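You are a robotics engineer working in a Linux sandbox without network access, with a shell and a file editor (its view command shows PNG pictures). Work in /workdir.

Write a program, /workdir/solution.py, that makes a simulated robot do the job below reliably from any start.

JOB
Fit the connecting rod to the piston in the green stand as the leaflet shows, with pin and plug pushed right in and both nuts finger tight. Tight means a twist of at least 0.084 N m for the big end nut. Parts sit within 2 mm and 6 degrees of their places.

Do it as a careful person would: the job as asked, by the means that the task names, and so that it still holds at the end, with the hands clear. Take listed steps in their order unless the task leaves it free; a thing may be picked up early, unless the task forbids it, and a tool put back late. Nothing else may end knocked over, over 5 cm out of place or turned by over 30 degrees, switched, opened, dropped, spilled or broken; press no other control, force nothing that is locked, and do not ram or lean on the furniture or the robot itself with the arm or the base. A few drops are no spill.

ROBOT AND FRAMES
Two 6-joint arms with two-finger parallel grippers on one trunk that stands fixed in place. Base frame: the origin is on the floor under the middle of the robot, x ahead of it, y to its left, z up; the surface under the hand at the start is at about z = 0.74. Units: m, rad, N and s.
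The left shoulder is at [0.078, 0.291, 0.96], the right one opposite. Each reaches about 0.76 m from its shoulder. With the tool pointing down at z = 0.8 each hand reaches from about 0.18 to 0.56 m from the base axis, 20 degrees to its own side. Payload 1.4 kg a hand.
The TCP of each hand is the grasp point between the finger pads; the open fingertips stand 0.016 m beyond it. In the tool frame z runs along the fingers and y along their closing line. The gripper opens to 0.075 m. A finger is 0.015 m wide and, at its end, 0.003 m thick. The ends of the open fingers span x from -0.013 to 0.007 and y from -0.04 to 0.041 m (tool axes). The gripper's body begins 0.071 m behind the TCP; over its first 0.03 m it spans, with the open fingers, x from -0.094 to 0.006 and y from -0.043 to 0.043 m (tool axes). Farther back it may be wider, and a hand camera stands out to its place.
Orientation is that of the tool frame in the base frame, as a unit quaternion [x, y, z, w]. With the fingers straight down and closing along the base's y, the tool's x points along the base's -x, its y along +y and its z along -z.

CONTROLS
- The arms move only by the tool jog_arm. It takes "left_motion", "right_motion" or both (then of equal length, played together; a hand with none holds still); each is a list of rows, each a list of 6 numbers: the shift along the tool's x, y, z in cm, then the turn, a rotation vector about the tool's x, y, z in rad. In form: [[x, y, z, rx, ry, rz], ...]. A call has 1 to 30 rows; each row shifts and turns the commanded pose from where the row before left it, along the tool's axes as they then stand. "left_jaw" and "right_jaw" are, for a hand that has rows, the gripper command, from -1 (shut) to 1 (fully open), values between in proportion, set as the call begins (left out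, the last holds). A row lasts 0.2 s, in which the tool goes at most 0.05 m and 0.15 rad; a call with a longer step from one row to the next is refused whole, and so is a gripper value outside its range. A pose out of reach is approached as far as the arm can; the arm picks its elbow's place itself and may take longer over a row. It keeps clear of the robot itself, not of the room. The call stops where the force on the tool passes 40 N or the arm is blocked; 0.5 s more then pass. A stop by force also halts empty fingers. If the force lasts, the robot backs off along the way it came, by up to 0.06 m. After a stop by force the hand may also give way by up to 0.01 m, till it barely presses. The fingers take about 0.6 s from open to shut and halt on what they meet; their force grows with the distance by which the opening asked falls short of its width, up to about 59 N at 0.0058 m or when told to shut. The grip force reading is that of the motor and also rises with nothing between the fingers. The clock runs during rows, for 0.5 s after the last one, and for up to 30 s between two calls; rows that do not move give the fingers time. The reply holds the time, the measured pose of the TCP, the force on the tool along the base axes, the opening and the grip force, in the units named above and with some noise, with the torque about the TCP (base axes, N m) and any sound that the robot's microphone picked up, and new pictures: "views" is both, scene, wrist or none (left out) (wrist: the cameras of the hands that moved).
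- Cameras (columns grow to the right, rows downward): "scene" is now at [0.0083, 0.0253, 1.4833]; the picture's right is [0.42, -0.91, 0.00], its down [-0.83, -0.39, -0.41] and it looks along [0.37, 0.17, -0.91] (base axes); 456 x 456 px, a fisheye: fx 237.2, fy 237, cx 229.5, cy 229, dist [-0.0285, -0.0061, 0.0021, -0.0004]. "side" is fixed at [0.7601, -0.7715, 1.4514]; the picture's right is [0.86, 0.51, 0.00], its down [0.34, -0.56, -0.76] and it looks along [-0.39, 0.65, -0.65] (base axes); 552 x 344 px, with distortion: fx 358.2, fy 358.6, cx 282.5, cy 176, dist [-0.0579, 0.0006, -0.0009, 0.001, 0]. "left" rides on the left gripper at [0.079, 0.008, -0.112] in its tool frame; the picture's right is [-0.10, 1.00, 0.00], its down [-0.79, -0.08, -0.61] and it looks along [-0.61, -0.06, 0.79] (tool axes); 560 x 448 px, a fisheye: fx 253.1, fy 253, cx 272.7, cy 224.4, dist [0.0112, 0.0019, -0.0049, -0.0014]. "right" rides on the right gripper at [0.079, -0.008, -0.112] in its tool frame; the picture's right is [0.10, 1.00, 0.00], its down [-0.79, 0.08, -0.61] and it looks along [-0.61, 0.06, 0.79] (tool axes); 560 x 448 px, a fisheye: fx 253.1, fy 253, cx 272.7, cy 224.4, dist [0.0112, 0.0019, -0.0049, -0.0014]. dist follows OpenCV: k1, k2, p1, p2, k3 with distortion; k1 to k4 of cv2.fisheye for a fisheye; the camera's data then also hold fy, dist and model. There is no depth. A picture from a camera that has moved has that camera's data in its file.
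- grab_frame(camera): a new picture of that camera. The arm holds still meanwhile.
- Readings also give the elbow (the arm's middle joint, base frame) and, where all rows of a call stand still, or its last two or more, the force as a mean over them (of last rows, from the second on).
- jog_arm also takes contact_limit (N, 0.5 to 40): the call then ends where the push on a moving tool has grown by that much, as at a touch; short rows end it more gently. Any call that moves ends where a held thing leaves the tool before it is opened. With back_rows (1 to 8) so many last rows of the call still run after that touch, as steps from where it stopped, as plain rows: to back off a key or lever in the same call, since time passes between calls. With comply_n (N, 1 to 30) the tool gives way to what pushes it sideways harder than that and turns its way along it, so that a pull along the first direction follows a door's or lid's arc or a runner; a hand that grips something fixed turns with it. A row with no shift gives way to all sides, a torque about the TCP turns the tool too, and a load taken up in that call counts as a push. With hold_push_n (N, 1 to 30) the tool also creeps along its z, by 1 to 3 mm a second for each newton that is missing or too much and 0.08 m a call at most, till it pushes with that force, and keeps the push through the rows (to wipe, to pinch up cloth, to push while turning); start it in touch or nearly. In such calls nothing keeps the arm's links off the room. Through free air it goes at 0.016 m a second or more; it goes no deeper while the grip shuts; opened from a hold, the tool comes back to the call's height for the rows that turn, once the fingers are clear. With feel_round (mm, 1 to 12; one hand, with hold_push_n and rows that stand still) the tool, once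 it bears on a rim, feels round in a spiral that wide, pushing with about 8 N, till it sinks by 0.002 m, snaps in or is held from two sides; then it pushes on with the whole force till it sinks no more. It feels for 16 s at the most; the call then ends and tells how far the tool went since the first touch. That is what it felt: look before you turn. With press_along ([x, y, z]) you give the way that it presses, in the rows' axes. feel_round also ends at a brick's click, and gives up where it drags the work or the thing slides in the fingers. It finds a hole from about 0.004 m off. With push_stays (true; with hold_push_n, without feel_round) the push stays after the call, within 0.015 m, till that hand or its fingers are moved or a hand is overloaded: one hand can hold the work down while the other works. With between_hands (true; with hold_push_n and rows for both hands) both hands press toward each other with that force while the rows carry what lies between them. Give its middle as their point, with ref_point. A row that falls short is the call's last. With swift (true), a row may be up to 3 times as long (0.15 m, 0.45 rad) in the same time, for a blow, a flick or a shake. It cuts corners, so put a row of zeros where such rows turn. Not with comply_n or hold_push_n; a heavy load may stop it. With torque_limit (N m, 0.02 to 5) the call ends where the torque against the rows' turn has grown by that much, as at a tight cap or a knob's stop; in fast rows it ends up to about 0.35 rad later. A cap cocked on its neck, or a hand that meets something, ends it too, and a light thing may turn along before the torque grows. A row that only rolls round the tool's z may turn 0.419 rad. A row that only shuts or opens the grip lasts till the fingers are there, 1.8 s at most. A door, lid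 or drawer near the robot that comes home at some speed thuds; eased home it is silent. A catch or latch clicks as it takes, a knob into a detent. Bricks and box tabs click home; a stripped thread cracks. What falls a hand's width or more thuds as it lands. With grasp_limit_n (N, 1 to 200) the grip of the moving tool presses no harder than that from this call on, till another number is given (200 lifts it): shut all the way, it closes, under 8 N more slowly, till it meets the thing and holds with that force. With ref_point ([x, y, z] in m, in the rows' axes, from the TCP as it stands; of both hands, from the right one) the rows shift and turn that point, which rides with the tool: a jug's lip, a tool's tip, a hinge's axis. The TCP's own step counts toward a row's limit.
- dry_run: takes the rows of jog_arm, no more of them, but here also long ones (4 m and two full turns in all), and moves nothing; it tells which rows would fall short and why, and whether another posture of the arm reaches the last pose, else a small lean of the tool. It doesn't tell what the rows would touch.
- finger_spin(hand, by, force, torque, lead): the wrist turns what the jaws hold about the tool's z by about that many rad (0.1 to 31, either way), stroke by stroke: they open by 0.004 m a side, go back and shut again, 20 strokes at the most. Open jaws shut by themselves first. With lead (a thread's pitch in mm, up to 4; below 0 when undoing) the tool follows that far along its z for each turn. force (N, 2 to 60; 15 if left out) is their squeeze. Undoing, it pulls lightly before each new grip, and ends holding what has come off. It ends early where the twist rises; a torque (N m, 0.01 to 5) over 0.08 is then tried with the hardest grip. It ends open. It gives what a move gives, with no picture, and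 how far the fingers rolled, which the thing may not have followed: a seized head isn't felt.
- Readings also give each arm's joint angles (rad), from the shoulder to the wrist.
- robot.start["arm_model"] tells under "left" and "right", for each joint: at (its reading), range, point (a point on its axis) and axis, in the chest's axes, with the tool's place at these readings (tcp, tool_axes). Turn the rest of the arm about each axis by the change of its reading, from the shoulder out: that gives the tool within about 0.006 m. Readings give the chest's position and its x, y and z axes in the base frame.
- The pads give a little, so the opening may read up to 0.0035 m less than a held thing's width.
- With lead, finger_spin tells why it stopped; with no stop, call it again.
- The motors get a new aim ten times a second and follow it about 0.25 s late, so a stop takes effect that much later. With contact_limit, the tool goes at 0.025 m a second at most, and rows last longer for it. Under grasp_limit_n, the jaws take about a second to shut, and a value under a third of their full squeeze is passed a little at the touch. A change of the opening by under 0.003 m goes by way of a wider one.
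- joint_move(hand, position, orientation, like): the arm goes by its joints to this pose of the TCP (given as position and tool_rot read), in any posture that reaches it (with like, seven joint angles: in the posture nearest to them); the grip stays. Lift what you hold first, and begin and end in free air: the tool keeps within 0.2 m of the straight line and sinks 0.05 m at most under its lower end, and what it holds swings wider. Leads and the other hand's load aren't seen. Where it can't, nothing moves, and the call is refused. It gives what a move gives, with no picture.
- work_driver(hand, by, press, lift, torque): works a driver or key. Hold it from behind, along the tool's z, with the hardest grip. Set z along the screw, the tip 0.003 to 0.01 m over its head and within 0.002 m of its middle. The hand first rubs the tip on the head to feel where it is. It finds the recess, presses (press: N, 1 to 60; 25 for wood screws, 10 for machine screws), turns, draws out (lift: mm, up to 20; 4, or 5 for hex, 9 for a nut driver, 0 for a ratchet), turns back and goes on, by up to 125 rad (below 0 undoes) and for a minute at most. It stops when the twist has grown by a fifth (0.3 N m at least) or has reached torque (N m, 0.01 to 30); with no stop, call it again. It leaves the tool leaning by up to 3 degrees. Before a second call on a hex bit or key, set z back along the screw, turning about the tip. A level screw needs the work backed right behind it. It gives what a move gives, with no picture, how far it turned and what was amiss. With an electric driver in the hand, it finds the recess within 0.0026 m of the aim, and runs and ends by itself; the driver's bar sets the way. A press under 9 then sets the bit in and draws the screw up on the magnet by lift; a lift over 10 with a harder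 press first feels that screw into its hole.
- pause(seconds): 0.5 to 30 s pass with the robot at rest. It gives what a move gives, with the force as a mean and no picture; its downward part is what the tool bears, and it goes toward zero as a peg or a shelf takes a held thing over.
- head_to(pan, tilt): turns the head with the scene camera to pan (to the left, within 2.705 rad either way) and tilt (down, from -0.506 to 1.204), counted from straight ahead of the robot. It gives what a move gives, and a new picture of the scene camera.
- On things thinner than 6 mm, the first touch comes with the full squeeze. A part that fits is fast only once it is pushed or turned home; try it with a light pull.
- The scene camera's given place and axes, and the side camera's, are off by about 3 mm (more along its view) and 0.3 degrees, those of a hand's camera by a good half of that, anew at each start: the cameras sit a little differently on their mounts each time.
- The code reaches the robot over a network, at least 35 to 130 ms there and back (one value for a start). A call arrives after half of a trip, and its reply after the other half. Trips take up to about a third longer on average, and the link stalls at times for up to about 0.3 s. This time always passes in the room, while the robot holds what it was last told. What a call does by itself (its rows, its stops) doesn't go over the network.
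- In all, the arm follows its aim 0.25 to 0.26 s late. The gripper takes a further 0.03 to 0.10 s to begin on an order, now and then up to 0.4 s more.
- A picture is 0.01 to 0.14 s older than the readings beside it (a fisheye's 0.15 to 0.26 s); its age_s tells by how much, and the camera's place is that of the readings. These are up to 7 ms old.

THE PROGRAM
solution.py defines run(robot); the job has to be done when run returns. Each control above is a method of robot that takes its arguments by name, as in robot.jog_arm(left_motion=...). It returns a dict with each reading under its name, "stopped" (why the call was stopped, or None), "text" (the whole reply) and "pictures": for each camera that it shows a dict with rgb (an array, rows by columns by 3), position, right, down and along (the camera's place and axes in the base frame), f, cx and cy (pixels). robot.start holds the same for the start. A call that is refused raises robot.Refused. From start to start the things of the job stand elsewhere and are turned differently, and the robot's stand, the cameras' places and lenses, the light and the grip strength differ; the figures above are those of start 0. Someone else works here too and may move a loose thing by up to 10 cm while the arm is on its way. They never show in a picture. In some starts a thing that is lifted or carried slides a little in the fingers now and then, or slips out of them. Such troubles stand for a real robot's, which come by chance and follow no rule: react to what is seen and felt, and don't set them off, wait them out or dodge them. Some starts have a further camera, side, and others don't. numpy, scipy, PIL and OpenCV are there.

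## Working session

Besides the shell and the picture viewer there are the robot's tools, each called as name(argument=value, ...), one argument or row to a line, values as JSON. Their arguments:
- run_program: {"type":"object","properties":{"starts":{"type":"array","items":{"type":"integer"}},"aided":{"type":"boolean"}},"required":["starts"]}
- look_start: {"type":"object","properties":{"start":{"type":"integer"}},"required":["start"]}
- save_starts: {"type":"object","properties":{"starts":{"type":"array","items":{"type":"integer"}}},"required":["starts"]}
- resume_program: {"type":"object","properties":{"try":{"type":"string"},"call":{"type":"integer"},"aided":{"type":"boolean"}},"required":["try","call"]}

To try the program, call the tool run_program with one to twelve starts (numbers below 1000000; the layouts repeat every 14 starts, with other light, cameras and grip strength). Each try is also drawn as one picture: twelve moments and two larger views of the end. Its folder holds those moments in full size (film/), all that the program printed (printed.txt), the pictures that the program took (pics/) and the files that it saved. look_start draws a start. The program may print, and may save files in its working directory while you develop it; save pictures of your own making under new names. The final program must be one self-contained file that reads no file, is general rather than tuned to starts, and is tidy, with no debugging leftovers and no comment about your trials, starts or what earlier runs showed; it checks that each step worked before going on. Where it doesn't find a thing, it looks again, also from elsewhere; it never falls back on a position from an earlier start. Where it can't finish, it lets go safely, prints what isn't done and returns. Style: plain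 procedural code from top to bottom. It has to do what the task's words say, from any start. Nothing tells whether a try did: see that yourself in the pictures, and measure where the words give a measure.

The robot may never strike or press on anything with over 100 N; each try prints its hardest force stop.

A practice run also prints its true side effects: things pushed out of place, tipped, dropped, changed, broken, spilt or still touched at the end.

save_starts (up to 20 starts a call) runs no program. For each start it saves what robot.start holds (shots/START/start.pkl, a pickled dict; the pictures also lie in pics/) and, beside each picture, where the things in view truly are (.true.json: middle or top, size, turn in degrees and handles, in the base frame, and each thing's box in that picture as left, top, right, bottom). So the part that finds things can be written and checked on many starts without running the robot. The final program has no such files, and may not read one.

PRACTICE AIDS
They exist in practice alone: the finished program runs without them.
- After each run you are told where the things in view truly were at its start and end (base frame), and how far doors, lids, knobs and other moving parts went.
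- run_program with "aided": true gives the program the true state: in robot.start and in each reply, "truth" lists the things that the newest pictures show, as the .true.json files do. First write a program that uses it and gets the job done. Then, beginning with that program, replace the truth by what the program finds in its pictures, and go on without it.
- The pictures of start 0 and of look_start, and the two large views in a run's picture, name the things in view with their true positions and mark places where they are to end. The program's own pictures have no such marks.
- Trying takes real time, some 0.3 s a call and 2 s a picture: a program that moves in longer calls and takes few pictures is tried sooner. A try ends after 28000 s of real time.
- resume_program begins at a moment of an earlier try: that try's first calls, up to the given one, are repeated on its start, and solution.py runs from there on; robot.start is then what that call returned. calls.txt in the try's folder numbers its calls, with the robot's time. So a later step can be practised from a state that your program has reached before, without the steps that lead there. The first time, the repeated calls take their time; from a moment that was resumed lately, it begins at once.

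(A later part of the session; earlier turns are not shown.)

```bash
cd /workdir; cat src/70_find* src/80_pick*
```

```text
# ---------------------------------------------------------------- finding things

def on_bench(mm, degrees):
    """Covariance of a thing that rests on something level."""
    return spread([mm, mm, 0.3], [0.3, 0.3, degrees])


def scene_view(job, pan):
    for hand in HANDS:
        park(job, job[hand])
    job["robot"].head_to(pan=float(pan), tilt=0.9)
    picture = job["robot"].grab_frame(camera="scene")["pictures"]["scene"]
    return make_view(picture, stated_pose(picture))


def bearing(point, origin=np.zeros(3)):
    return np.arctan2(point[1] - origin[1], point[0] - origin[0])


def find_stand(job):
    solid = join(MESH["stand"], MESH["piston"])
    for pan in (0, -0.5, 0.5, -1, 1):
        view = scene_view(job, pan)
        area = (turn(EZ * pan) @ shift(520, 0, BENCH / MM), (0.27, 0.5))
        guesses = [T for _, T in spot(view, "stand", [], area, RESTS["stand"])[:3]]
        T, score = best_fit(view, solid, guesses, spread([12, 12, 0.01], [0.01, 0.01, 6]), [], job["random"], 12)
        if score > 0.55:
            T = T if T[:2, 0] @ T[:2, 3] > 0 else T @ turn(EZ * np.pi)
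            believe(job, "stand", T, spread(0, 0))
            believe(job, "piston", T, spread([0.4, 0.4, 0.1], [0.1, 0.1, 2]))
            job["furniture"] = [(T, ((290, -1500, 0), (400, 1500, 600)))]
            return
    raise Unfinished("the green stand was not found")


def find_leaflet(job):
    """The leaflet stands close to the work, so the arms must know where."""
    stand = job["at"]["stand"]
    for aside in (-0.1, 0.2, -0.4):
        view = scene_view(job, bearing(stand[:3, 3]) + aside)
        facing = [(pose(stand[:3, :3]) @ turn(-EZ * 30 * DEG), 70)]
        guesses = [T for _, T in spot(view, "leaflet", others(job, None), (stand @ shift(600), (0.5, 1.0)), facing)]
        T, score = best_fit(view, MESH["leaflet"], guesses, spread([25, 25, 0.01], [0.01, 0.01, 6]),
                            others(job, None), job["random"], 40)
        if score > 0.5:
            job["leaflet"] = placed(MESH["leaflet"], T)
            job["furniture"] += [(T @ LEAFLET_LEAN, ((-3, -215, 0), (20, 215, 305))),
                                 (T, ((0, -215, 0), (195, 215, 8)))]
            return
    raise Unfinished("the leaflet was not found")


def work_area(job):
    return job["at"]["stand"] @ shift(-70), (0.29, 0.5)


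def rests(job, name):
    """The ways in which a thing may be resting."""
    return RESTS[kind(name)] if name in job["fallen"] else RESTS[kind(name)][:1]


def survey(job, names):
    """Look over the bench with the head's camera and note where these loose things lie now."""
    stand = job["at"]["stand"]
    view = scene_view(job, bearing(stand[:3, 3]) + job["random"].uniform(-0.15, 0.15))
    known = [job["leaflet"]] + [placed(MESH[kind(n)], T) for n, T in job["at"].items() if n not in names]
    for name in sorted(names, key=lambda n: ["block", "rod", "shell", "cap", "pin", "plug", "nut"].index(kind(n))):
        sort = kind(name)
        found = [T for score, T in spot(view, sort, known, work_area(job), rests(job, name)) if score > SPOTTED[sort]]
        same = [T for T in found if name in job["at"] and norm(middle(name, T) - middle(name, job["at"][name])) < 0.014]
        if found and not same:
            believe(job, name, fit([view], MESH[sort], found[0], on_bench(6, 8), known, (3, 2, 2))[0], on_bench(5, 15))
        log('survey', name, len(found), len(same), job['at'][name][:3, 3] * 1e3 if name in job['at'] else None)
        if name in job["at"]:
            known.append(placed(MESH[sort], job["at"][name]))
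        known += [placed(MESH[sort], T) for T in same[:1]]


def middle(name, T):
    edges = MESH[kind(name)]["edge"]
    return apply(T, (edges.min((0, 1)) + edges.max((0, 1))) / 2)


def viewpoint(job, arm, point, direction, distance, name=None, margin=0.025):
    """A free tool pose whose camera sees a point from about this direction and distance, and how far off that is."""
    random, n = job["random"], 1500
    R = tool_axes((bearing(point, arm["base"]) + random.uniform(-1.5, 1.5, n))[:, None],
                  random.uniform(-0.3, 1.3, (n, 1)), random.normal(0, 0.25, (n, 1)))
    sight_line = R @ rot(-EY * 18 * DEG) @ EZ
    away = distance * np.exp(np.abs(random.normal(0, 0.3, n)))
    eye = point - sight_line * away[:, None]
    T = pose(R, eye - R @ arm["mount"][:3, 3])
    q, spare = joints_for(arm, T)
    cost = norm(sight_line - unit(direction)) + 1.5 * np.log(away / distance) + 0.1 * norm(q[:, 4:])
    best = [i for i in np.argsort(cost) if spare[i] > 0.1][:200]
    hiding = join(job["leaflet"], placed(join(MESH["stand"], MESH["piston"]), job["at"]["stand"]))
    for i, room in zip(best, clearance(job, arm, q[best], load_balls(arm, 75))):
        if room > margin and (name == "stand" or not hidden(eye[i], point + 0.004 * np.eye(3), hiding).any()):
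            return T[i], cost[i]
    return None, np.inf


def calibrate(job, arm):
    """Learn where the camera sits from the fingers in its picture, and the arm's errors from views of the stand."""
    views = []
    for gap in (40, 75):
        set_gap(job, arm, gap)
        views.append((dict(look(job, arm), T=arm["mount"], masks=[], only=BLACK), arm["gap"]))
    doubt = spread([1.5, 1.5, 3], 0.17, carried(-arm["mount"][:3, 3]) @ both(arm["mount"][:3, :3]))
    for view, gap in views:
        fingers, _, score = fit([view], hand_mesh(gap), np.eye(4), doubt, reaches=(10, 7, 5, 3, 2, 2))
        log('mount', gap, fingers[:3, 3] * 1e3, score)
    arm["mount"] = inv(fingers) @ arm["mount"]
    stand, seen = job["at"]["stand"], 0
    centre = apply(stand, [0, 0, 0.075])
    for aside, down, distance in ((0, 45, 0.28), (25, 30, 0.22), (-30, 50, 0.22), (-25, 15, 0.21), (30, 55, 0.2),
                                  (35, 15, 0.2), (0, 65, 0.22), (0, 20, 0.19)):
        heading = (bearing(centre, arm["base"]) + bearing(stand[:3, 0])) / 2 + aside * DEG
        T, _ = viewpoint(job, arm, centre, rot(EZ * heading) @ rot(EY * down * DEG) @ EX, distance, "stand",
                         0.025 if seen else 0.05)
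        if T is not None:
            travel(job, arm, T)
            seen += sight(job, look(job, arm), "stand")
    arm["ready"] = seen >= 4


def recognise(job, view, name, reach):
    """Find a loose thing anew in a hand's picture, within a reach of where it was believed to be."""
    sort, known = kind(name), others(job, name) + [job["leaflet"]]
    area = (pose(p=[*middle(name, job["at"][name])[:2], BENCH]), (reach, reach))
    guesses = [turn(EZ * yaw * DEG, middle(name, T)) @ T for score, T in spot(view, sort, known, area, rests(job, name))[:2]
               for yaw in ((0, -20, 20, 45, 70, 90, 110, 135) if sort in ("shell", "nut") else (0,)) if score > 0.2]
    T, score = best_fit(view, MESH[sort], guesses, spread([3, 3, 1.5], [0.01, 0.01, 8]), known, job["random"],
                        3 * bool(guesses))
    log('recognise', name, len(guesses), score)
    if score < 0.45:
        return False
    rest = max(RESTS[sort], key=lambda entry: entry[0][2, :3] @ T[2, :3])[0]
    T[:3, 3] = on_level(view, project(view, T[:3, 3]), BENCH + rest[2, 3])
    if sort in ("block", "pin") and T[:3, 0] @ job["at"]["stand"][:3, 0] < 0:
        T = T @ HALF_TURN
    believe(job, name, T, on_bench(2, 3) + spread(0, [3, 0, 0], both(T[:3, :3])) * (sort == "shell"))
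    return sight(job, view, name)


def close_view(job, name, attempt, arms=None):
    """A picture of a thing from above; each further attempt is from elsewhere."""
    point = middle(name, job["at"][name])
    direction = -EZ + 0.7 * bool(attempt) * rot(EZ * 2.1 * attempt) @ EX
    distance = (0.21 if name in ("rod", "block") else 0.17) + 0.02 * attempt
    choices = [(*viewpoint(job, arm, point, direction, distance, name), arm) for arm in arms or ready_arms(job)]
    T, _, arm = min(choices, key=lambda choice: choice[1])
    if T is None:
        raise Unfinished("no hand gets a view of the " + name)
    travel(job, use(job, arm), T, gap=75)
    return look(job, arm)


def ready_arms(job):
    return [job[hand] for hand in HANDS if job[hand]["ready"]]


def use(job, arm):
    """Clear the other arm out of this one's way."""
    park(job, job[HANDS[1 - HANDS.index(arm["hand"])]])
    return arm


def loose(job):
    """The things that lie free on the bench itself."""
    return [name for name in THINGS[2:] if name not in job["fitted"] + job["racked"]]


def locate(job, name):
    """Find a loose thing exactly."""
    for attempt in range(6):
        if attempt:
            survey(job, loose(job))
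        if name in job["racked"]:
            view = close_view(job, "block", attempt) if "block" in job["at"] else None
            if view and recognise(job, view, "block", 0.16):
                for part, place in (("pin", shift(0, 49.3, 17.7)), ("plug", shift(1.3, 4.2, 17.7))):
                    if part in job["racked"]:
                        believe(job, part, job["at"]["block"] @ place, spread([1.5, 1.5, 0.5], [0.5, 0.5, 1]))
                if sight(job, view, name):
                    return
                if attempt:
                    job["racked"].remove(name)
        elif name in job["at"] and recognise(job, close_view(job, name, attempt), name, 0.16 if name == "rod" else 0.07):
            return
    raise Unfinished("the %s was not found" % name)


# ---------------------------------------------------------------- picking things up

TIP = np.array([0, 0, 13.8]) * MM
SEAT = {"rod": shift(z=BORE_Z), "pin": shift(z=BORE_Z), "plug": shift(-17.5, 0, BORE_Z), "shell": shift(z=JOINT_Z),
        "cap": shift(z=JOINT_Z), "nut 1": shift(0, STUD_Y, CAP_TOP), "nut 2": shift(0, -STUD_Y, CAP_TOP)}
STANDOFF = dict(rod=shift(z=45), pin=shift(-66), plug=shift(-42), shell=shift(z=72), cap=shift(z=60), nut=shift(z=34))

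# How each thing is held for fitting: the fingertips' place in its frame, the width between them, the leans allowed.
FITTING_GRASP = dict(rod=((2.2, 0, 48), 17, (70, 66, 73)), pin=((-11, 0, -1.5), 15.8, (45, 48, 42)),
                     plug=((-11, 0, -1.5), 16.3, (45, 48, 42)), shell=((-9.8, 0, -4), 40, (46, 50, 42, 38)),
                     cap=((3, 0, 8.5), 66, (45, 50, 40, 35)), nut=((4.5, 0, 8), 13, (48, 51, 44, 40, 35)))


def grasp_pose(tip, heading, lean, side_tilt=0):
    """A tool pose from the fingertips' place (mm) and angles in degrees."""
    R = rot(EZ * heading * DEG) @ rot(EX * side_tilt * DEG) @ tool_axes(0, lean * DEG)
    return pose(R, np.array(tip) * MM - R @ TIP)


def likenesses(name):
    """The turns after which a thing is the same as before, or becomes so when it is gripped."""
    if kind(name) == "nut":
        return [turn(EZ * yaw * DEG) for yaw in range(0, 360, 15) if yaw % 60 != 30]
    return [shift()] if name == "plug" else [shift(), HALF_TURN]


def stroke_range(job, arm, name, G):
    """The headings about its stud, from the stand's x, between which an arm can turn a nut."""
    headings = np.arange(-75, 76, 5) * DEG
    seats = job["at"]["stand"] @ SEAT[name] @ pose(rot(EZ * headings[:, None]))
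    good = headings[(joints_for(arm, np.array([seats @ G, seats @ shift(z=20) @ G]))[1] > 0.1).all(0)]
    return (good.min(), good.max()) if len(good) else (0, 0)


def can_fit(job, arm, name, G):
    if kind(name) == "nut":
        return np.ptp(stroke_range(job, arm, name, G)) > 62 * DEG
    seat = job["at"]["stand"] @ SEAT[name]
    q, spare = joints_for(arm, np.array([seat @ STANDOFF[name] @ G, seat @ G]))
    ignore = ["stand", "piston", name] + job["fitted"]
    return spare.min() > 0.08 and clearance(job, arm, q, hand_balls(40), ignore).min() > 0.003


def fitting_grasps(job, name):
    """The arms and grasps with which a thing can be fitted: (arm, likeness, tool in the thing's frame, width, cost)."""
    tip, width, leans = FITTING_GRASP[kind(name)]
    return [(arm, S, grasp_pose(tip, 0, lean), width, 0.15 * rank + 0.3 * abs(np.sin(3 * bearing(S[:3, 0]))))
            for arm in ready_arms(job) for rank, lean in enumerate(leans)
            if can_fit(job, arm, name, grasp_pose(tip, 0, lean)) for S in likenesses(name)]


def shifting_grasps(job, name):
    """Grasps that are good enough to move a thing to a handier place on the bench."""
    T = job["at"][name]
    level = pose(rot(EZ * (bearing(T[:3, 2]) if name == "rod" else bearing(T[:3, 0]))), [*T[:2, 3], BENCH])
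    places = dict(rod=[((62, 0), 0, 18)], cap=[((0, 0), 0, 66), ((0, 0), 90, 25)], shell=[((0, 0), 90, 25)],
                  nut=[((0, 0), yaw, 13) for yaw in range(0, 180, 20)], pin=[((0, 0), 0, 16)], plug=[((-6.5, 0), 0, 16)])
    floor = 12.5 if name in job["racked"] else 4
    grasps = []
    for (at, yaw, width), back, lean in itertools.product(places[kind(name)], (0, 180), (0, 15, 30, 40, 48)):
        G = inv(T) @ level @ shift(*at) @ turn(EZ * (yaw + back) * DEG) @ grasp_pose(
            (lean / 11, 0, floor + 6.3 * np.sin(lean * DEG)), 0, lean)
        grasps += [(arm, shift(), G, width, lean / 100) for arm in ready_arms(job)]
    return grasps


def strain(arm, tools):
    """How awkward it is for an arm to grasp at these tool poses and lift from them; infinite out of reach."""
    q, spare = joints_for(arm, np.array([tools, shift(z=25) @ tools]))
    spare = spare.min(0)
    return np.where(spare > 0.06, 0.1 * norm(q[0, ..., 4:]) ** 2 + 0.08 / np.maximum(spare, 0.06), np.inf)


def opening(width):
    return min(width + 16, 75)


def has_room(job, arm, name, T, width):
    """Whether the open hand can come down to this tool pose."""
    q = joints_for(arm, np.array([shift(z=z) @ T for z in (0, 12, 25)]))[0]
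    balls = hand_balls(opening(width))
    support = ["bench", "block"] if name in job["racked"] else ["bench"]
    return (clearance(job, arm, q, balls, [name]).min() > -0.001
            and clearance(job, arm, q, balls, [name] + support).min() > 0.004)


def best_grasps(job, name, T, grasps):
    """Those of the grasps that can be made on the thing at this pose, best first."""
    costs = [cost + strain(arm, T @ S @ G) for arm, S, G, _, cost in grasps]
    for i in np.argsort(costs):
        arm, S, G, width, _ = grasps[i]
        if np.isfinite(costs[i]) and has_room(job, arm, name, T @ S @ G, width):
            yield grasps[i]


def handier_place(job, name, fitting):
    """A grasp and a free place on the bench to which it takes the thing, so that a fitting grasp can be made there."""
    T, stand = job["at"][name], job["at"]["stand"]
    centre, balls = middle(name, T), box_balls(name)
    moves = [(apply(stand, [x, y, 0]) - centre, yaw * DEG) for x in np.arange(-0.27, -0.05, 0.03)
             for y in np.arange(-0.33, 0.34, 0.03) for yaw in range(-160, 181, 20)]
    steps, yaws = np.array([m[0] for m in moves]) * [1, 1, 0], np.array([m[1] for m in moves])
    places = pose(rot(EZ * yaws[:, None]), centre + steps) @ pose(p=-centre) @ T
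    room = box_room(job, np.einsum("pij,nj->pni", places[:, :3, :3], balls[:, :3]) + places[:, None, :3, 3],
                    balls[:, 3], [name])
    keep = (room > 0.025) & ((centre + steps)[:, 0] > 0.3)
    places, cost = places[keep], (norm(steps) + 0.1 * np.abs(yaws) + 0.01 / np.maximum(room, 0.01))[keep]
    cost += np.min([c + strain(arm, places @ S @ G) for arm, S, G, _, c in fitting if c < 0.31], axis=0, initial=np.inf)
    starts = list(itertools.islice(best_grasps(job, name, T, shifting_grasps(job, name)), 12))
    total = np.array([cost + c + strain(arm, T @ G) + strain(arm, places @ G) for arm, _, G, _, c in starts])
    for i, k in zip(*np.unravel_index(np.argsort(total, axis=None)[:400], total.shape or (0, 0))):
        arm, _, G, width, _ = starts[i]
        if (np.isfinite(total[i, k]) and has_room(job, arm, name, places[k] @ G, width)
                and next(best_grasps(job, name, places[k], fitting), None)):
            return starts[i], places[k]
    raise Unfinished("no hand can take the %s where it lies" % name)


def grasp(job, name, arm, S, G, width):
    """Take a thing and lift it a little. False if it is no longer there or did not stay in the fingers."""
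    job["at"][name] = job["at"][name] @ S
    T = job["at"][name] @ G
    over = pose(p=0.05 * T[:3, 2] * [1, 1, 0] + 0.095 * EZ) @ T
    if name in ("plug", "shell", "nut 1", "nut 2") and joints_for(arm, over)[1] > 0.05:
        travel(job, use(job, arm), over, gap=opening(width))
        sight(job, look(job, arm), name)
    travel(job, use(job, arm), shift(z=25) @ job["at"][name] @ G, gap=opening(width), exact=True)
    if not sight(job, look(job, arm), name):
        return False
    T = job["at"][name] @ G
    follow(job, arm, line(shift(z=25) @ T, shift(z=2) @ T, 4))
    for back in range(4):
        trim(job, arm, TIP, apply(T @ shift(z=-back), TIP), T[:3, 2], *((0.7, 1.3) if width != 17 else (1.5, 1.5)))
        set_gap(job, arm, 0, grasp_limit_n=30)
        log('  shut', arm['gap'], (apply(inv(T) @ tool_at(arm), TIP) - TIP) * 1e3)
        if name not in job["racked"] or arm["gap"] < width + 0.5 or back == 3:
            break
        set_gap(job, arm, opening(width))  # the fingers have met the rails that the part lies on
    missed = apply(inv(T) @ tool_at(arm), TIP) - TIP
    arm["holds"], arm["grip"] = name, pose(p=-missed * [1, 0, 1]) @ inv(G)
    follow(job, arm, line(tool_at(arm), shift(z=30) @ T, 5), wait=2)
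    log('grasp', name, arm['hand'], arm['gap'], between(inv(G), arm['grip']) * 1e3)
    if abs(arm["gap"] - width + 1) < 4 and sight_held(job, look(job, arm), spread(1.5, [3, 5, 3])):
        if name in job["racked"]:
            job["racked"].remove(name)
        return True
    put_down(job, arm, T, width)
    return False


def release(job, arm, gap):
    name = arm["holds"]
    T, arm["holds"] = where(job, name), None
    believe(job, name, T, spread(2, 3))
    relax(job, arm)
    set_gap(job, arm, gap)


def put_down(job, arm, T, width):
    """Lower the tool to this pose, let go and rise again."""
    follow(job, arm, line(tool_at(arm), T, 4))
    release(job, arm, opening(width))
    follow(job, arm, line(tool_at(arm), shift(z=30) @ T, 8))


def pick(job, name):
    """Take a thing with a grasp in which it can be fitted, after moving it to a handier place if need be."""
    for _ in range(7):
        locate(job, name)
        fitting = fitting_grasps(job, name)
        if not fitting:
            raise Unfinished("no hand can bring the %s to its place" % name)
        direct = next(best_grasps(job, name, job["at"][name], fitting), None)
        (arm, S, G, width, _), place = (direct, None) if direct else handier_place(job, name, fitting)
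        log('plan', name, arm['hand'], None if direct else (place[:3, 3] * 1e3, place[:3, 2]))
        if grasp(job, name, arm, S, G, width):
            if direct:
                return arm
            travel(job, arm, shift(z=25) @ place @ G)
            put_down(job, arm, place @ G, width)
    raise Unfinished("the %s could not be picked up" % name)
```

```bash
cd /workdir; cat src/90_fit* src/30_shapes*; cat dev/practice.py; cat dev/x4.py; cat dev/x2.py; cat dev/last.sh; cat dev/ed.py
```

```text
# ---------------------------------------------------------------- fitting the parts

def seat(job, name):
    """Where a part belongs, going by the part that carries it."""
    if name == "rod":
        return job["at"]["stand"] @ SEAT[name]
    if name in ("pin", "plug"):
        return job["at"]["piston"] @ SEAT[name]
    return job["at"]["rod"] @ inv(SEAT["rod"]) @ SEAT[name]


def misfit(job, name, point=np.zeros(3)):
    """How far a point of a part is from its place, in mm along the stand's axes."""
    return (apply(inv(seat(job, name)) @ where(job, name), point) - point) / MM


def sight_work(job, arm):
    """Take a picture at the stand and learn from all that it shows there."""
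    view = look(job, arm)
    for name in ["stand", "piston"] + job["fitted"][:1]:
        sight(job, view, name)
    return view


def way_in(job, name):
    return job["at"]["stand"][:3, :3] @ (EX if name in ("pin", "plug") else -EZ)


def to_go(job, name, point=np.zeros(3)):
    """How many mm a point of a part has still to go along its way in."""
    return (apply(seat(job, name), point) - apply(where(job, name), point)) @ way_in(job, name) / MM


def before_seat(job, name, mm):
    return pose(p=-mm * MM * way_in(job, name)) @ seat(job, name)


def offer(job, arm, mm):
    """Bring the held part to so many mm before its seat, checking it against the stand in pictures on the way."""
    name = arm["holds"]
    travel(job, arm, seat(job, name) @ STANDOFF[kind(name)] @ inv(arm["grip"]), exact=True)
    if not sight_held(job, sight_work(job, arm), spread(1.5, [2, 5, 2])):
        return False
    follow(job, arm, line(tool_at(arm), before_seat(job, name, mm) @ inv(arm["grip"]), 4))
    sight_held(job, sight_work(job, arm), spread(0.5, 1))
    log('near', misfit(job, name), between(seat(job, name), where(job, name))[3:] / DEG, lag(arm))
    return True


def press(job, arm, point, step, force, sway=0.0):
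    """Move a point of the tool by a step while pushing with a force, and sway it sideways by so many N."""
    n = 14 if sway else 4 + int(norm(step) / 0.003)
    share = np.minimum(np.arange(1, n + 1) / (n - 3), 1)[:, None]
    way, side = unit(force), job["at"]["stand"][:3, 1]
    sways = np.array([[*side, 0, 0, 0], [*np.cross(way, side) * 1.4, 0, 0, 0], [0, 0, 0, *EZ * 0.2 * abs(way[2])]])
    loads = np.r_[force, 0, 0, 0] * np.minimum(np.arange(1, n + 1) / 2, 1)[:, None]
    loads[1:-1] += sway * np.sin(np.arange(n - 2)[:, None] * np.pi / 3 + [0, 1.6, 0.8]) @ sways
    bear(job, arm, pose(p=share * step) @ tool_at(arm), point, loads)


def work_in(job, arm, point, goal, way, efforts):
    """Push a point of the tool along a way to a goal, with the next effort (force, sway) each time it sticks.

    Returns the mm that it lacks."""
    def lacking():
        return (goal - apply(tool_at(arm), point)) @ way / MM

    for force, sway in efforts:
        left = np.inf
        while 0.3 < lacking() < left - 1.5:
            left = lacking()
            aside = goal - apply(tool_at(arm), point) - left * MM * way
            press(job, arm, point, 0.7 * aside + min(left + 1, 2 if sway else 6) * MM * way, force * way, sway)
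            log('  work', force, sway, (apply(tool_at(arm), point) - goal) @ job["at"]["stand"][:3, :3] * 1e3)
    return lacking()


def work_part(job, arm, point, mm, efforts):
    """Push the held part in till a point of it is so many mm before its seat; returns the mm that it lacks."""
    name = arm["holds"]
    return work_in(job, arm, apply(arm["grip"], point), apply(before_seat(job, name, mm), point), way_in(job, name), efforts)


def enter(job, arm, point, entry, inside, efforts):
    """Start a point of the held part through a narrow entry and on till it is inside, both in mm before its seat.

    Where it lands on an edge, it is drawn back and tried a little to the side."""
    name = arm["holds"]
    way, side = way_in(job, name), job["at"]["stand"][:3, 1]
    for a, b in ((0, 0), (2, 0), (-2, 0), (0, 2), (0, -2), (3.5, 0), (-3.5, 0)):
        tip = apply(arm["grip"], point)
        target = apply(before_seat(job, name, entry), point) + (a * np.cross(way, side) + b * side) * MM
        if way[2] < -0.5:
            arc_down = unit(point_rates(arm, tip)[:3, 1])
            trim(job, arm, tip, target - 3.5 * MM * arc_down, arc_down, 3.5)
            lower(job, arm, tip, to_go(job, name, point) - entry + 5)
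        else:
            all(trim(job, arm, tip, target + mm * MM * way, way, 1.5, across) for mm, across in ((-2.5, 1.5), (-0.5, 1), (2, 1.3)))
        log('enter', a, b, misfit(job, name, point))
        if work_in(job, arm, tip, target + (entry - inside) * MM * way, way, efforts) < 1:
            return True
        follow(job, arm, line(tool_at(arm), before_seat(job, name, entry + 6) @ inv(arm["grip"]), 3))
        if not sight_held(job, sight_work(job, arm), spread(1, [1, 4, 1])):
            break
    raise Unfinished('enter')


def withdraw(job, arm, x, z, **options):
    """Move the hand by so many mm along the stand's x and z."""
    T = tool_at(arm)
    follow(job, arm, line(T, pose(p=job["at"]["stand"][:3, :3] @ [x * MM, 0, z * MM]) @ T, 6), **options)


def poke(job, arm, goal, way, start, efforts):
    """Push with the shut fingertips along a way to a goal, from so many mm before it. Returns the mm that it lacks."""
    corner = np.array([6.5 if way[2] < -0.5 else -6.5, 0, 15.5]) * MM
    R = job["at"]["stand"][:3, :3] @ tool_axes(0, 52 * DEG)
    set_gap(job, arm, 0)
    follow(job, arm, line(tool_at(arm), pose(R, goal - (start + 6) * MM * way - R @ corner), 4))
    trim(job, arm, corner, goal - (start + 2) * MM * way, way, 3, 1.5)
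    return work_in(job, arm, corner, goal, way, efforts)


def fit_rod(job):
    eye, shoulders = np.zeros(3), EZ * 90 * MM
    arm = pick(job, "rod")
    checkpoint(job, 'rod')
    offer(job, arm, 33)
    enter(job, arm, eye, 26, 20, [(1, 0), (2, 1)])
    work_part(job, arm, shoulders, 1, [(1, 0), (4, 1), (6, 1.5), (7, 2)])
    release(job, arm, 33)
    withdraw(job, arm, -40, 0)
    job["fitted"].append("rod")
    believe(job, "rod", seat(job, "rod"), spread([0.5, 0.4, 0.2], 0.5))
    set_gap(job, arm, 75)
    sight_work(job, arm)
    log('rod', misfit(job, 'rod'), misfit(job, 'rod', shoulders), truth(job, 'conn'))
    checkpoint(job, 'roddone')


def fit_pin(job):
    arm = pick(job, "pin")
    checkpoint(job, 'pin')
    offer(job, arm, 52)
    enter(job, arm, EX * 20.5 * MM, 47.7, 42, [(0.5, 0), (2, 1)])
    left = work_part(job, arm, -EX * 10 * MM, 23.5, [(1, 0), (3, 1), (5, 2)])
    release(job, arm, 28)
    withdraw(job, arm, -22, 0)
    log('pin', left, truth(job, 'gud'))
    log('poked', poke(job, arm, apply(seat(job, "pin"), EX * (FACE_X + 1) * MM), way_in(job, "pin"), left + 18, [(0.5, 0), (3, 0), (6, 1)]))
    withdraw(job, arm, -35, 10)
    job["fitted"].append("pin")
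    believe(job, "pin", seat(job, "pin"), spread(1, 1))
    sight_work(job, arm)
    log('pin', truth(job, 'gud'), truth(job, 'pist'))
    checkpoint(job, 'pindone')


def fit_plug(job):
    arm = pick(job, "plug")
    checkpoint(job, 'plug')
    offer(job, arm, 24)
    enter(job, arm, EX * 10 * MM, 19.7, 9, [(0.2, 0), (1, 0.7), (2, 1)])
    release(job, arm, 28)
    withdraw(job, arm, -15, 0)
    sight_work(job, arm)
    log('plug', truth(job, 'plug'), truth(job, 'gud'))
    log('poked', poke(job, arm, apply(seat(job, "plug"), -EX * 10 * MM), way_in(job, "plug"), 9, [(1, 0), (4, 0), (8, 1)]))
    withdraw(job, arm, -35, 10, gap=75)
    job["fitted"].append("plug")
    believe(job, "plug", seat(job, "plug"), spread(1, 1))
    sight_work(job, arm)
    log('plug', truth(job, 'pi'))
    checkpoint(job, 'plugdone')


def fit_shell(job):
    arm = pick(job, "shell")
    checkpoint(job, 'shell')
    offer(job, arm, 20)
    enter(job, arm, np.zeros(3), 11, 6, [(0.3, 0), (1, 0.7)])
    release(job, arm, 52)
    withdraw(job, arm, -30, 15, gap=75)
    sight_work(job, arm)
    job["fitted"].append("shell")
    believe(job, "shell", seat(job, "shell"), spread(1, 1))
    log('shell', truth(job, 'shell'))
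    checkpoint(job, 'shelldone')


def fit_cap(job):
    arm = pick(job, "cap")
    checkpoint(job, 'cap')
    offer(job, arm, 47)
    enter(job, arm, np.zeros(3), 40, 35, [(1, 0), (2, 1)])
    work_part(job, arm, np.zeros(3), 0, [(1, 0), (4, 1), (7, 2)])
    release(job, arm, 75)
    withdraw(job, arm, -30, 15)
    sight_work(job, arm)
    job["fitted"].append("cap")
    believe(job, "cap", seat(job, "cap"), spread(0.4, 0.5))
    log('cap', truth(job, 'cap'), truth(job, 'shell'))
    checkpoint(job, 'capdone')


# ---------------------------------------------------------------- the things of the job, in mm
# Each has the axes of the stand when it is fitted: x the way the pin goes in, y from post to post, z up.

BORE_Z, JOINT_Z, CAP_TOP, STUD_TOP, STUD_Y, FACE_X = 45.4, 151.4, 175.3, 191.4, 26.15, -27.2
LEAFLET_LEAN = shift(z=5) @ turn(EY * 30.3 * DEG)


def arc(radius, z, side):
    return [(-radius * np.cos(a), z + side * radius * np.sin(a)) for a in np.linspace(0, np.pi, 17)]


def stand_mesh():
    pieces = [cuboid((-42.16, 42.16), (-72, 72), (0, 13), GREEN), round_z(tube(29.1, 32.93, 13, 23), CREAM, n=40)]
    pocket = mirrored([(16.1, 127.2), (16.1, 148.42), (12.7, 148.42), (10.16, 144.2), (10.16, 135.5)])
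    for side in (1, -1):
        pieces.append(cuboid((-16.17, 16.17), (side * 33.7, side * 47.43), (13, 148.42), GREEN))
        pieces.append(loft([[(x, side * y, z) for x, z in pocket] for y in (27.5, 33.7)], STEEL))
        pieces += [hexagon(10.08, 13, 19.4, STEEL, (x, side * 60.53)) for x in (-29.23, 29.23)]
    return join(*pieces)


def piston_mesh():
    def wall(radius, side):
        start = np.arcsin(13.08 / radius)
        return [(radius * np.cos(a), side * radius * np.sin(a)) for a in np.linspace(start, np.pi - start, 18)]

    crown = [(np.clip(30.12 * np.cos(a), FACE_X, -FACE_X), 30.12 * np.sin(a)) for a in np.arange(48) * np.pi / 24]
    pieces = [loft([[(x, y, z) for x, y in crown] for z in (14, 55.7)], STEEL),
              placed(round_x(tube(0.01, 9.11, FACE_X - 0.02, FACE_X + 1), STEEL), shift(z=BORE_Z))]
    for side in (1, -1):
        skirt = wall(30.12, side) + wall(26.17, side)[::-1]
        pieces.append(loft([[(x, y, z) for x, y in skirt] for z in (55.6, 67.77)], STEEL))
        pieces.append(plate(mirrored([(12.9, 55.5), (9.13, 58.6)]), side * 10.37, side * 27.17, STEEL))
    solid = join(*pieces)
    solid["paint"][(np.abs(solid["edge"][..., 2] / MM - 55.6) < 0.2).all(1)] = UNSEEN
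    return solid


def rod_mesh():
    big_end = mirrored([(33, 106), (33, 90.3), (21.2, 90.3), (10.15, 79.6)]) + arc(17.23, 106, -1)
    eye = [(8.7, -8.7), (11.4, -8.7), (12.1, -8), (12.1, 8), (11.4, 8.7), (8.7, 8.7)]
    stud = [(0.01, 106), (3.8, 106), (3.8, 145), (2.8, 146), (0.01, 146)]
    return join(plate(big_end, -9.1, 9.1, STEEL), plate(mirrored([(6.28, 9), (9.74, 79.61)]), -5.1, 5.1, STEEL),
                round_x(eye, STEEL), *[round_z(stud, UNSEEN, (0, y), 12) for y in (-STUD_Y, STUD_Y)])


def shell_mesh(half=-1, flange=10.2):
    side = [(14.55, 12.55), (20, 12.55), (20, flange), (16.9, flange)]
    return round_x([(r, -x) for r, x in side] + side[::-1], COPPER, half)


def cap_mesh():
    outline = mirrored([(33, 0), (33, 23.8), (19.34, 23.8), (19.34, 16.5), (9.1, 22.8)]) + arc(16.5, 0, 1)
    holes = [round_z(tube(0.01, 4.56, 22.8, 23.81), STEEL, (0, y), 16) for y in (-STUD_Y, STUD_Y)]
    return join(plate(outline, -9.33, 9.33, STEEL), shell_mesh(1, 9.33), *holes)


def hand_mesh(gap):
    sections = [(13.84, 6.25, -6.37, 3.02), (-15, 8.31, -27.39, 6.15), (-45, 8.57, -45.38, 18.28),
                (-60, 9.55, -75.78, 23.23)]
    fingers = [loft([[(x, side * (gap / 2 + y), z) for x, y in ((a, 0), (a, thick), (b, 0.6 * thick), (b, 0))]
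                     for z, a, b, thick in sections], BLACK) for side in (1, -1)]
    return join(*fingers, cuboid((-94, 2), (-46, 46), (-80, -63), UNSEEN))


MESH = dict(
    stand=stand_mesh(), piston=piston_mesh(), rod=rod_mesh(), shell=shell_mesh(), cap=cap_mesh(),
    pin=round_x([(5.4, -20.5), (7.05, -20.5), (7.9, -19.65), (7.9, 19.65), (7.05, 20.5), (5.4, 20.5)], STEEL),
    plug=round_x([(0.01, -10), (7.7, -10), (8.15, -9.5), (8.15, -3), (4.73, -3), (4.73, 8.5), (3.3, 10), (0.01, 10)],
                 COPPER),
    nut=join(hexagon(13.2, 0, 12.5, BLACK), round_z(tube(0.01, 4.85, 11.5, 12.51), BLACK, n=16)),
    block=join(cuboid((-27.5, 27.5), (-72, 72), (0, 9), CREAM),
               *[cuboid((-12.9, 12.9), (y - 1.3, y + 1.3), (9, 12.4), CREAM) for y in (-30.9, -59.7)]),
    leaflet=join(placed(cuboid((0, 3), (-211, 211), (0, 302), CREAM), LEAFLET_LEAN),
                 cuboid((0, 193), (-211, 211), (0, 3), UNSEEN)))

BOXES = dict(
    stand=[((-43, -72, 0), (43, 72, 20)), ((-16.5, 27.5, 0), (16.5, 47.5, 148.5)),
           ((-16.5, -47.5, 0), (16.5, -27.5, 148.5))],
    piston=[((-27.5, -30, 0), (27.5, 30, 68))],
    rod=[((-9, -12, -12), (9, 12, 82)), ((-9.5, -33, 84), (9.5, 33, 106)), ((-4, -30, 106), (4, 30, 146))],
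    shell=[((-12.5, -20, -20), (12.5, 20, 0))], cap=[((-12.5, -33, 0), (12.5, 33, 24))],
    pin=[((-20.5, -8, -8), (20.5, 8, 8))], plug=[((-10, -8, -8), (10, 8, 8))],
    nut=[((-7.5, -6.5, 0), (7.5, 6.5, 12.5))], block=[((-28, -73, 0), (28, 73, 10))])


import pickle, time, os, copy
np.set_printoptions(precision=1, suppress=True, linewidth=200)
DEV = dict(n=0, t0=time.time(), truth={}, clock=0)
def log(*a):
    with open('log.txt', 'a') as f: print('[%d %.0fs %.0fs]' % (DEV['n'], DEV['clock'], time.time() - DEV['t0']), *a, file=f)
def state(job): return copy.deepcopy({k: v for k, v in job.items() if k != 'robot'})
class Spy:
    def __init__(s, robot): s.r = robot; s.start = robot.start; s.Refused = robot.Refused
    def __getattr__(s, name):
        def call(**kw):
            r = getattr(s.r, name)(**kw); DEV['n'] += 1
            if 'clock' in r: DEV['clock'] = r['clock']; DEV['last'] = r
            if 'clock' in r and 'job' in DEV: trace(DEV['job'], name, kw, r)
            if r.get('truth'): DEV['truth'] = r['truth']
            if r.get('pictures') and 'job' in DEV:
                pickle.dump(dict(pictures=r['pictures'], truth=r.get('truth'), job=state(DEV['job'])), open('p%04d.pkl' % DEV['n'], 'wb'))
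            extra = [l for l in r['text'].split('\n') if not l.startswith(('left_', 'right_', 'clock', 'chest', 'head pan', 'left joints allow', 'right joints allow', 'stops so far')) and l] if name != 'grab_frame' and name != 'head_to' else []
            if r['stopped'] or extra: log('NOTE', name, r['stopped'], ' | '.join(extra)[:300])
            return r
        return call
_make_job = make_job
def make_job(robot):
    DEV['job'] = _make_job(Spy(robot)); return DEV['job']
def checkpoint(job, name):
    pickle.dump(dict(state(job), n=DEV['n']), open('ck_%s.pkl' % name, 'wb')); log('CHECKPOINT', name)
_search = search
def search(view, solid, guess, cov, masks):
    r = _search(view, solid, guess, cov, masks)
    log('  fit', [k for k in MESH if MESH[k] is solid], '%.2f' % r[2], between(guess, r[0]) * 1e3)
    return r
_trim = trim
def trim(job, arm, point, target, *a, **k):
    n = DEV['n']; r = _trim(job, arm, point, target, *a, **k); log('  trim', r, DEV['n'] - n, (apply(tool_at(arm), point) - target) * 1e3); return r
def restore(robot, path):
    job = make_job(robot) if 'arm_model' in robot.start and len(robot.start.get('pictures', ())) > 2 else dict(robot=Spy(robot))
    job.update(pickle.load(open('/workdir/runs/' + path, 'rb'))); DEV['job'] = job; DEV['n'] = job.pop('n', 0)
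    for h in HANDS: job[h].setdefault('friction', np.zeros((2, 6)))
    job.setdefault('fallen', [])
    for h, s in (('left', [-1, 1, 1, 1, -1, -1]), ('right', [1] * 6)):
        if 'sense' not in job[h]: job[h].update(sense=np.array(s), zeros=[np.array([0, 0, -.24, .24, -s[4] * np.pi / 2, 0])] * 5)
    return job
def lag(arm): return 'lag %s' % (arm['lag'] * 1e3)


def truth(job, word):
    return [(t['name'], t['centre'], t['yaw'], t['tilt']) for t in DEV['truth'] if word in t['name']]
def force(arm):
    r = DEV['last']; return np.array(r.get(arm['hand'] + '_mean force', r[arm['hand'] + '_ft_force']))
import traceback
def guarded(f):
    def run(robot):
        try: f(robot)
        except Exception: log(traceback.format_exc())
    return run
def trace(job, name, kw, r):
    h = DEV['hand'] = next((k.split('_')[0] for k in kw if k.endswith('_motion')), DEV.get('hand', 'left'))
    if 'stand' not in job.get('at', ()): return
    arm = job[h]; m = motor_angles(dict(arm, zeros=list(arm['zeros'])), r); e = ideal_joints(arm, arm['command'])[0] - m; q = m - windup(arm, m, e)[0]; T = inv(job['at']['stand']) @ tool_at(arm, q)
    f = lambda v, p='%.0f': ' '.join(p % x for x in v)
    with open('trace.txt', 'a') as o:
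        print(DEV['n'], name[0] + str(len(kw.get(h + '_motion', ''))), h[0], 'tip', f(apply(T, TIP) * 1e3, '%.1f'), '| dq', f((q - arm['q']) * 1e3), '| e', f(e * 1e3),
              '| g %.1f %.0f' % (r[h + '_finger_gap'] * 1e3, r[h + '_finger_force']), '| F', f(r.get(h + '_mean force', r[h + '_ft_force'])), file=o)
@guarded
def run(robot):
    job = restore(robot, '022_start0/ck_shelldone.pkl')
    job['robot'].pause(seconds=1)
    fit_cap(job)
    name = 'nut 1'
    arm = pick(job, name); checkpoint(job, 'nut1')
    offer(job, arm, 22)
    tip = arm['grip'][:3, 3]; S = seat(job, name)
    d = unit(point_rates(arm, tip)[:3, 1])
    trim(job, arm, tip, S[:3, 3] + .016 * EZ - .0035 * d, d, 3.5, .8)
    lower(job, arm, tip, to_go(job, name) - 11)
    log('on', misfit(job, name), truth(job, 'nut'))
    work_part(job, arm, np.zeros(3), 0, [(.5, 0), (1.5, .7)])
    sight_work(job, arm)
    log('on', misfit(job, name), truth(job, 'nut')); checkpoint(job, 'nuton')
    G = inv(arm['grip']); h = 0
    def swing(a, b, f, gap=None):
        z = to_go(job, name); hs = np.r_[np.linspace(a, b, 10)[1:], b, b]
        P = [S @ shift(z=z) @ turn(EZ * x * DEG) @ G for x in hs]
        q = joints_for(arm, np.array(P))[0]; tq = -f * statics(arm, q)[1][:, 2]
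        send(job, arm, command_for(arm, q, ways_along(arm, q), tq), gap=gap, wait=3 * (gap is not None))
        log('swing', b, gap, misfit(job, name), between(S, where(job, name))[3:] / DEG, arm['gap'], truth(job, 'nut')[:1])
    swing(0, 60, 1.5)
    for k in range(4):
        swing(60, 0, 1.5, 0)
        if k == 0: checkpoint(job, 'nutturned')
        relax(job, arm)
        swing(0, 60, 0, 27)
        sight_work(job, arm)
@guarded
def run(robot):
    job = make_job(robot)
    for h in HANDS: anchor(job, job[h], job[h]['read'])
    find_stand(job); find_leaflet(job); survey(job, loose(job))
    for h in HANDS: calibrate(job, use(job, job[h]))
    checkpoint(job, 'cal')
    fit_rod(job)
    arm = pick(job, 'pin')
    checkpoint(job, 'pin')
    offer(job, arm, shift(-53), EX * 0.0205)
    checkpoint(job, 'pinnear')
#!/bin/bash
cd /workdir; date +%H:%M; n=$(ls runs | tail -1 | cut -c1-3)
for d in runs/${n}_*; do echo == $d; [ "$1" == t ] && sort -s -n -k1,1 <(cat $d/trace.txt) <(sed 's/^\[//' $d/log.txt) || grep -v "${1:-survey}" $d/log.txt; done
def sub(f,a,b):
    f='/workdir/'+f; s=open(f).read(); assert s.count(a)==1,(f,a,s.count(a)); open(f,'w').write(s.replace(a,b))
def redef(f,name,text):
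    """replace a top-level function"""
    import re
    f='/workdir/'+f; s=open(f).read(); m=re.search(r'^def %s\(.*?(?=^\S|\Z)'%name,s,re.S|re.M); assert m,name
    open(f,'w').write(s[:m.start()]+(text.strip('\n')+'\n\n\n' if text.strip() else '')+s[m.end():])
```

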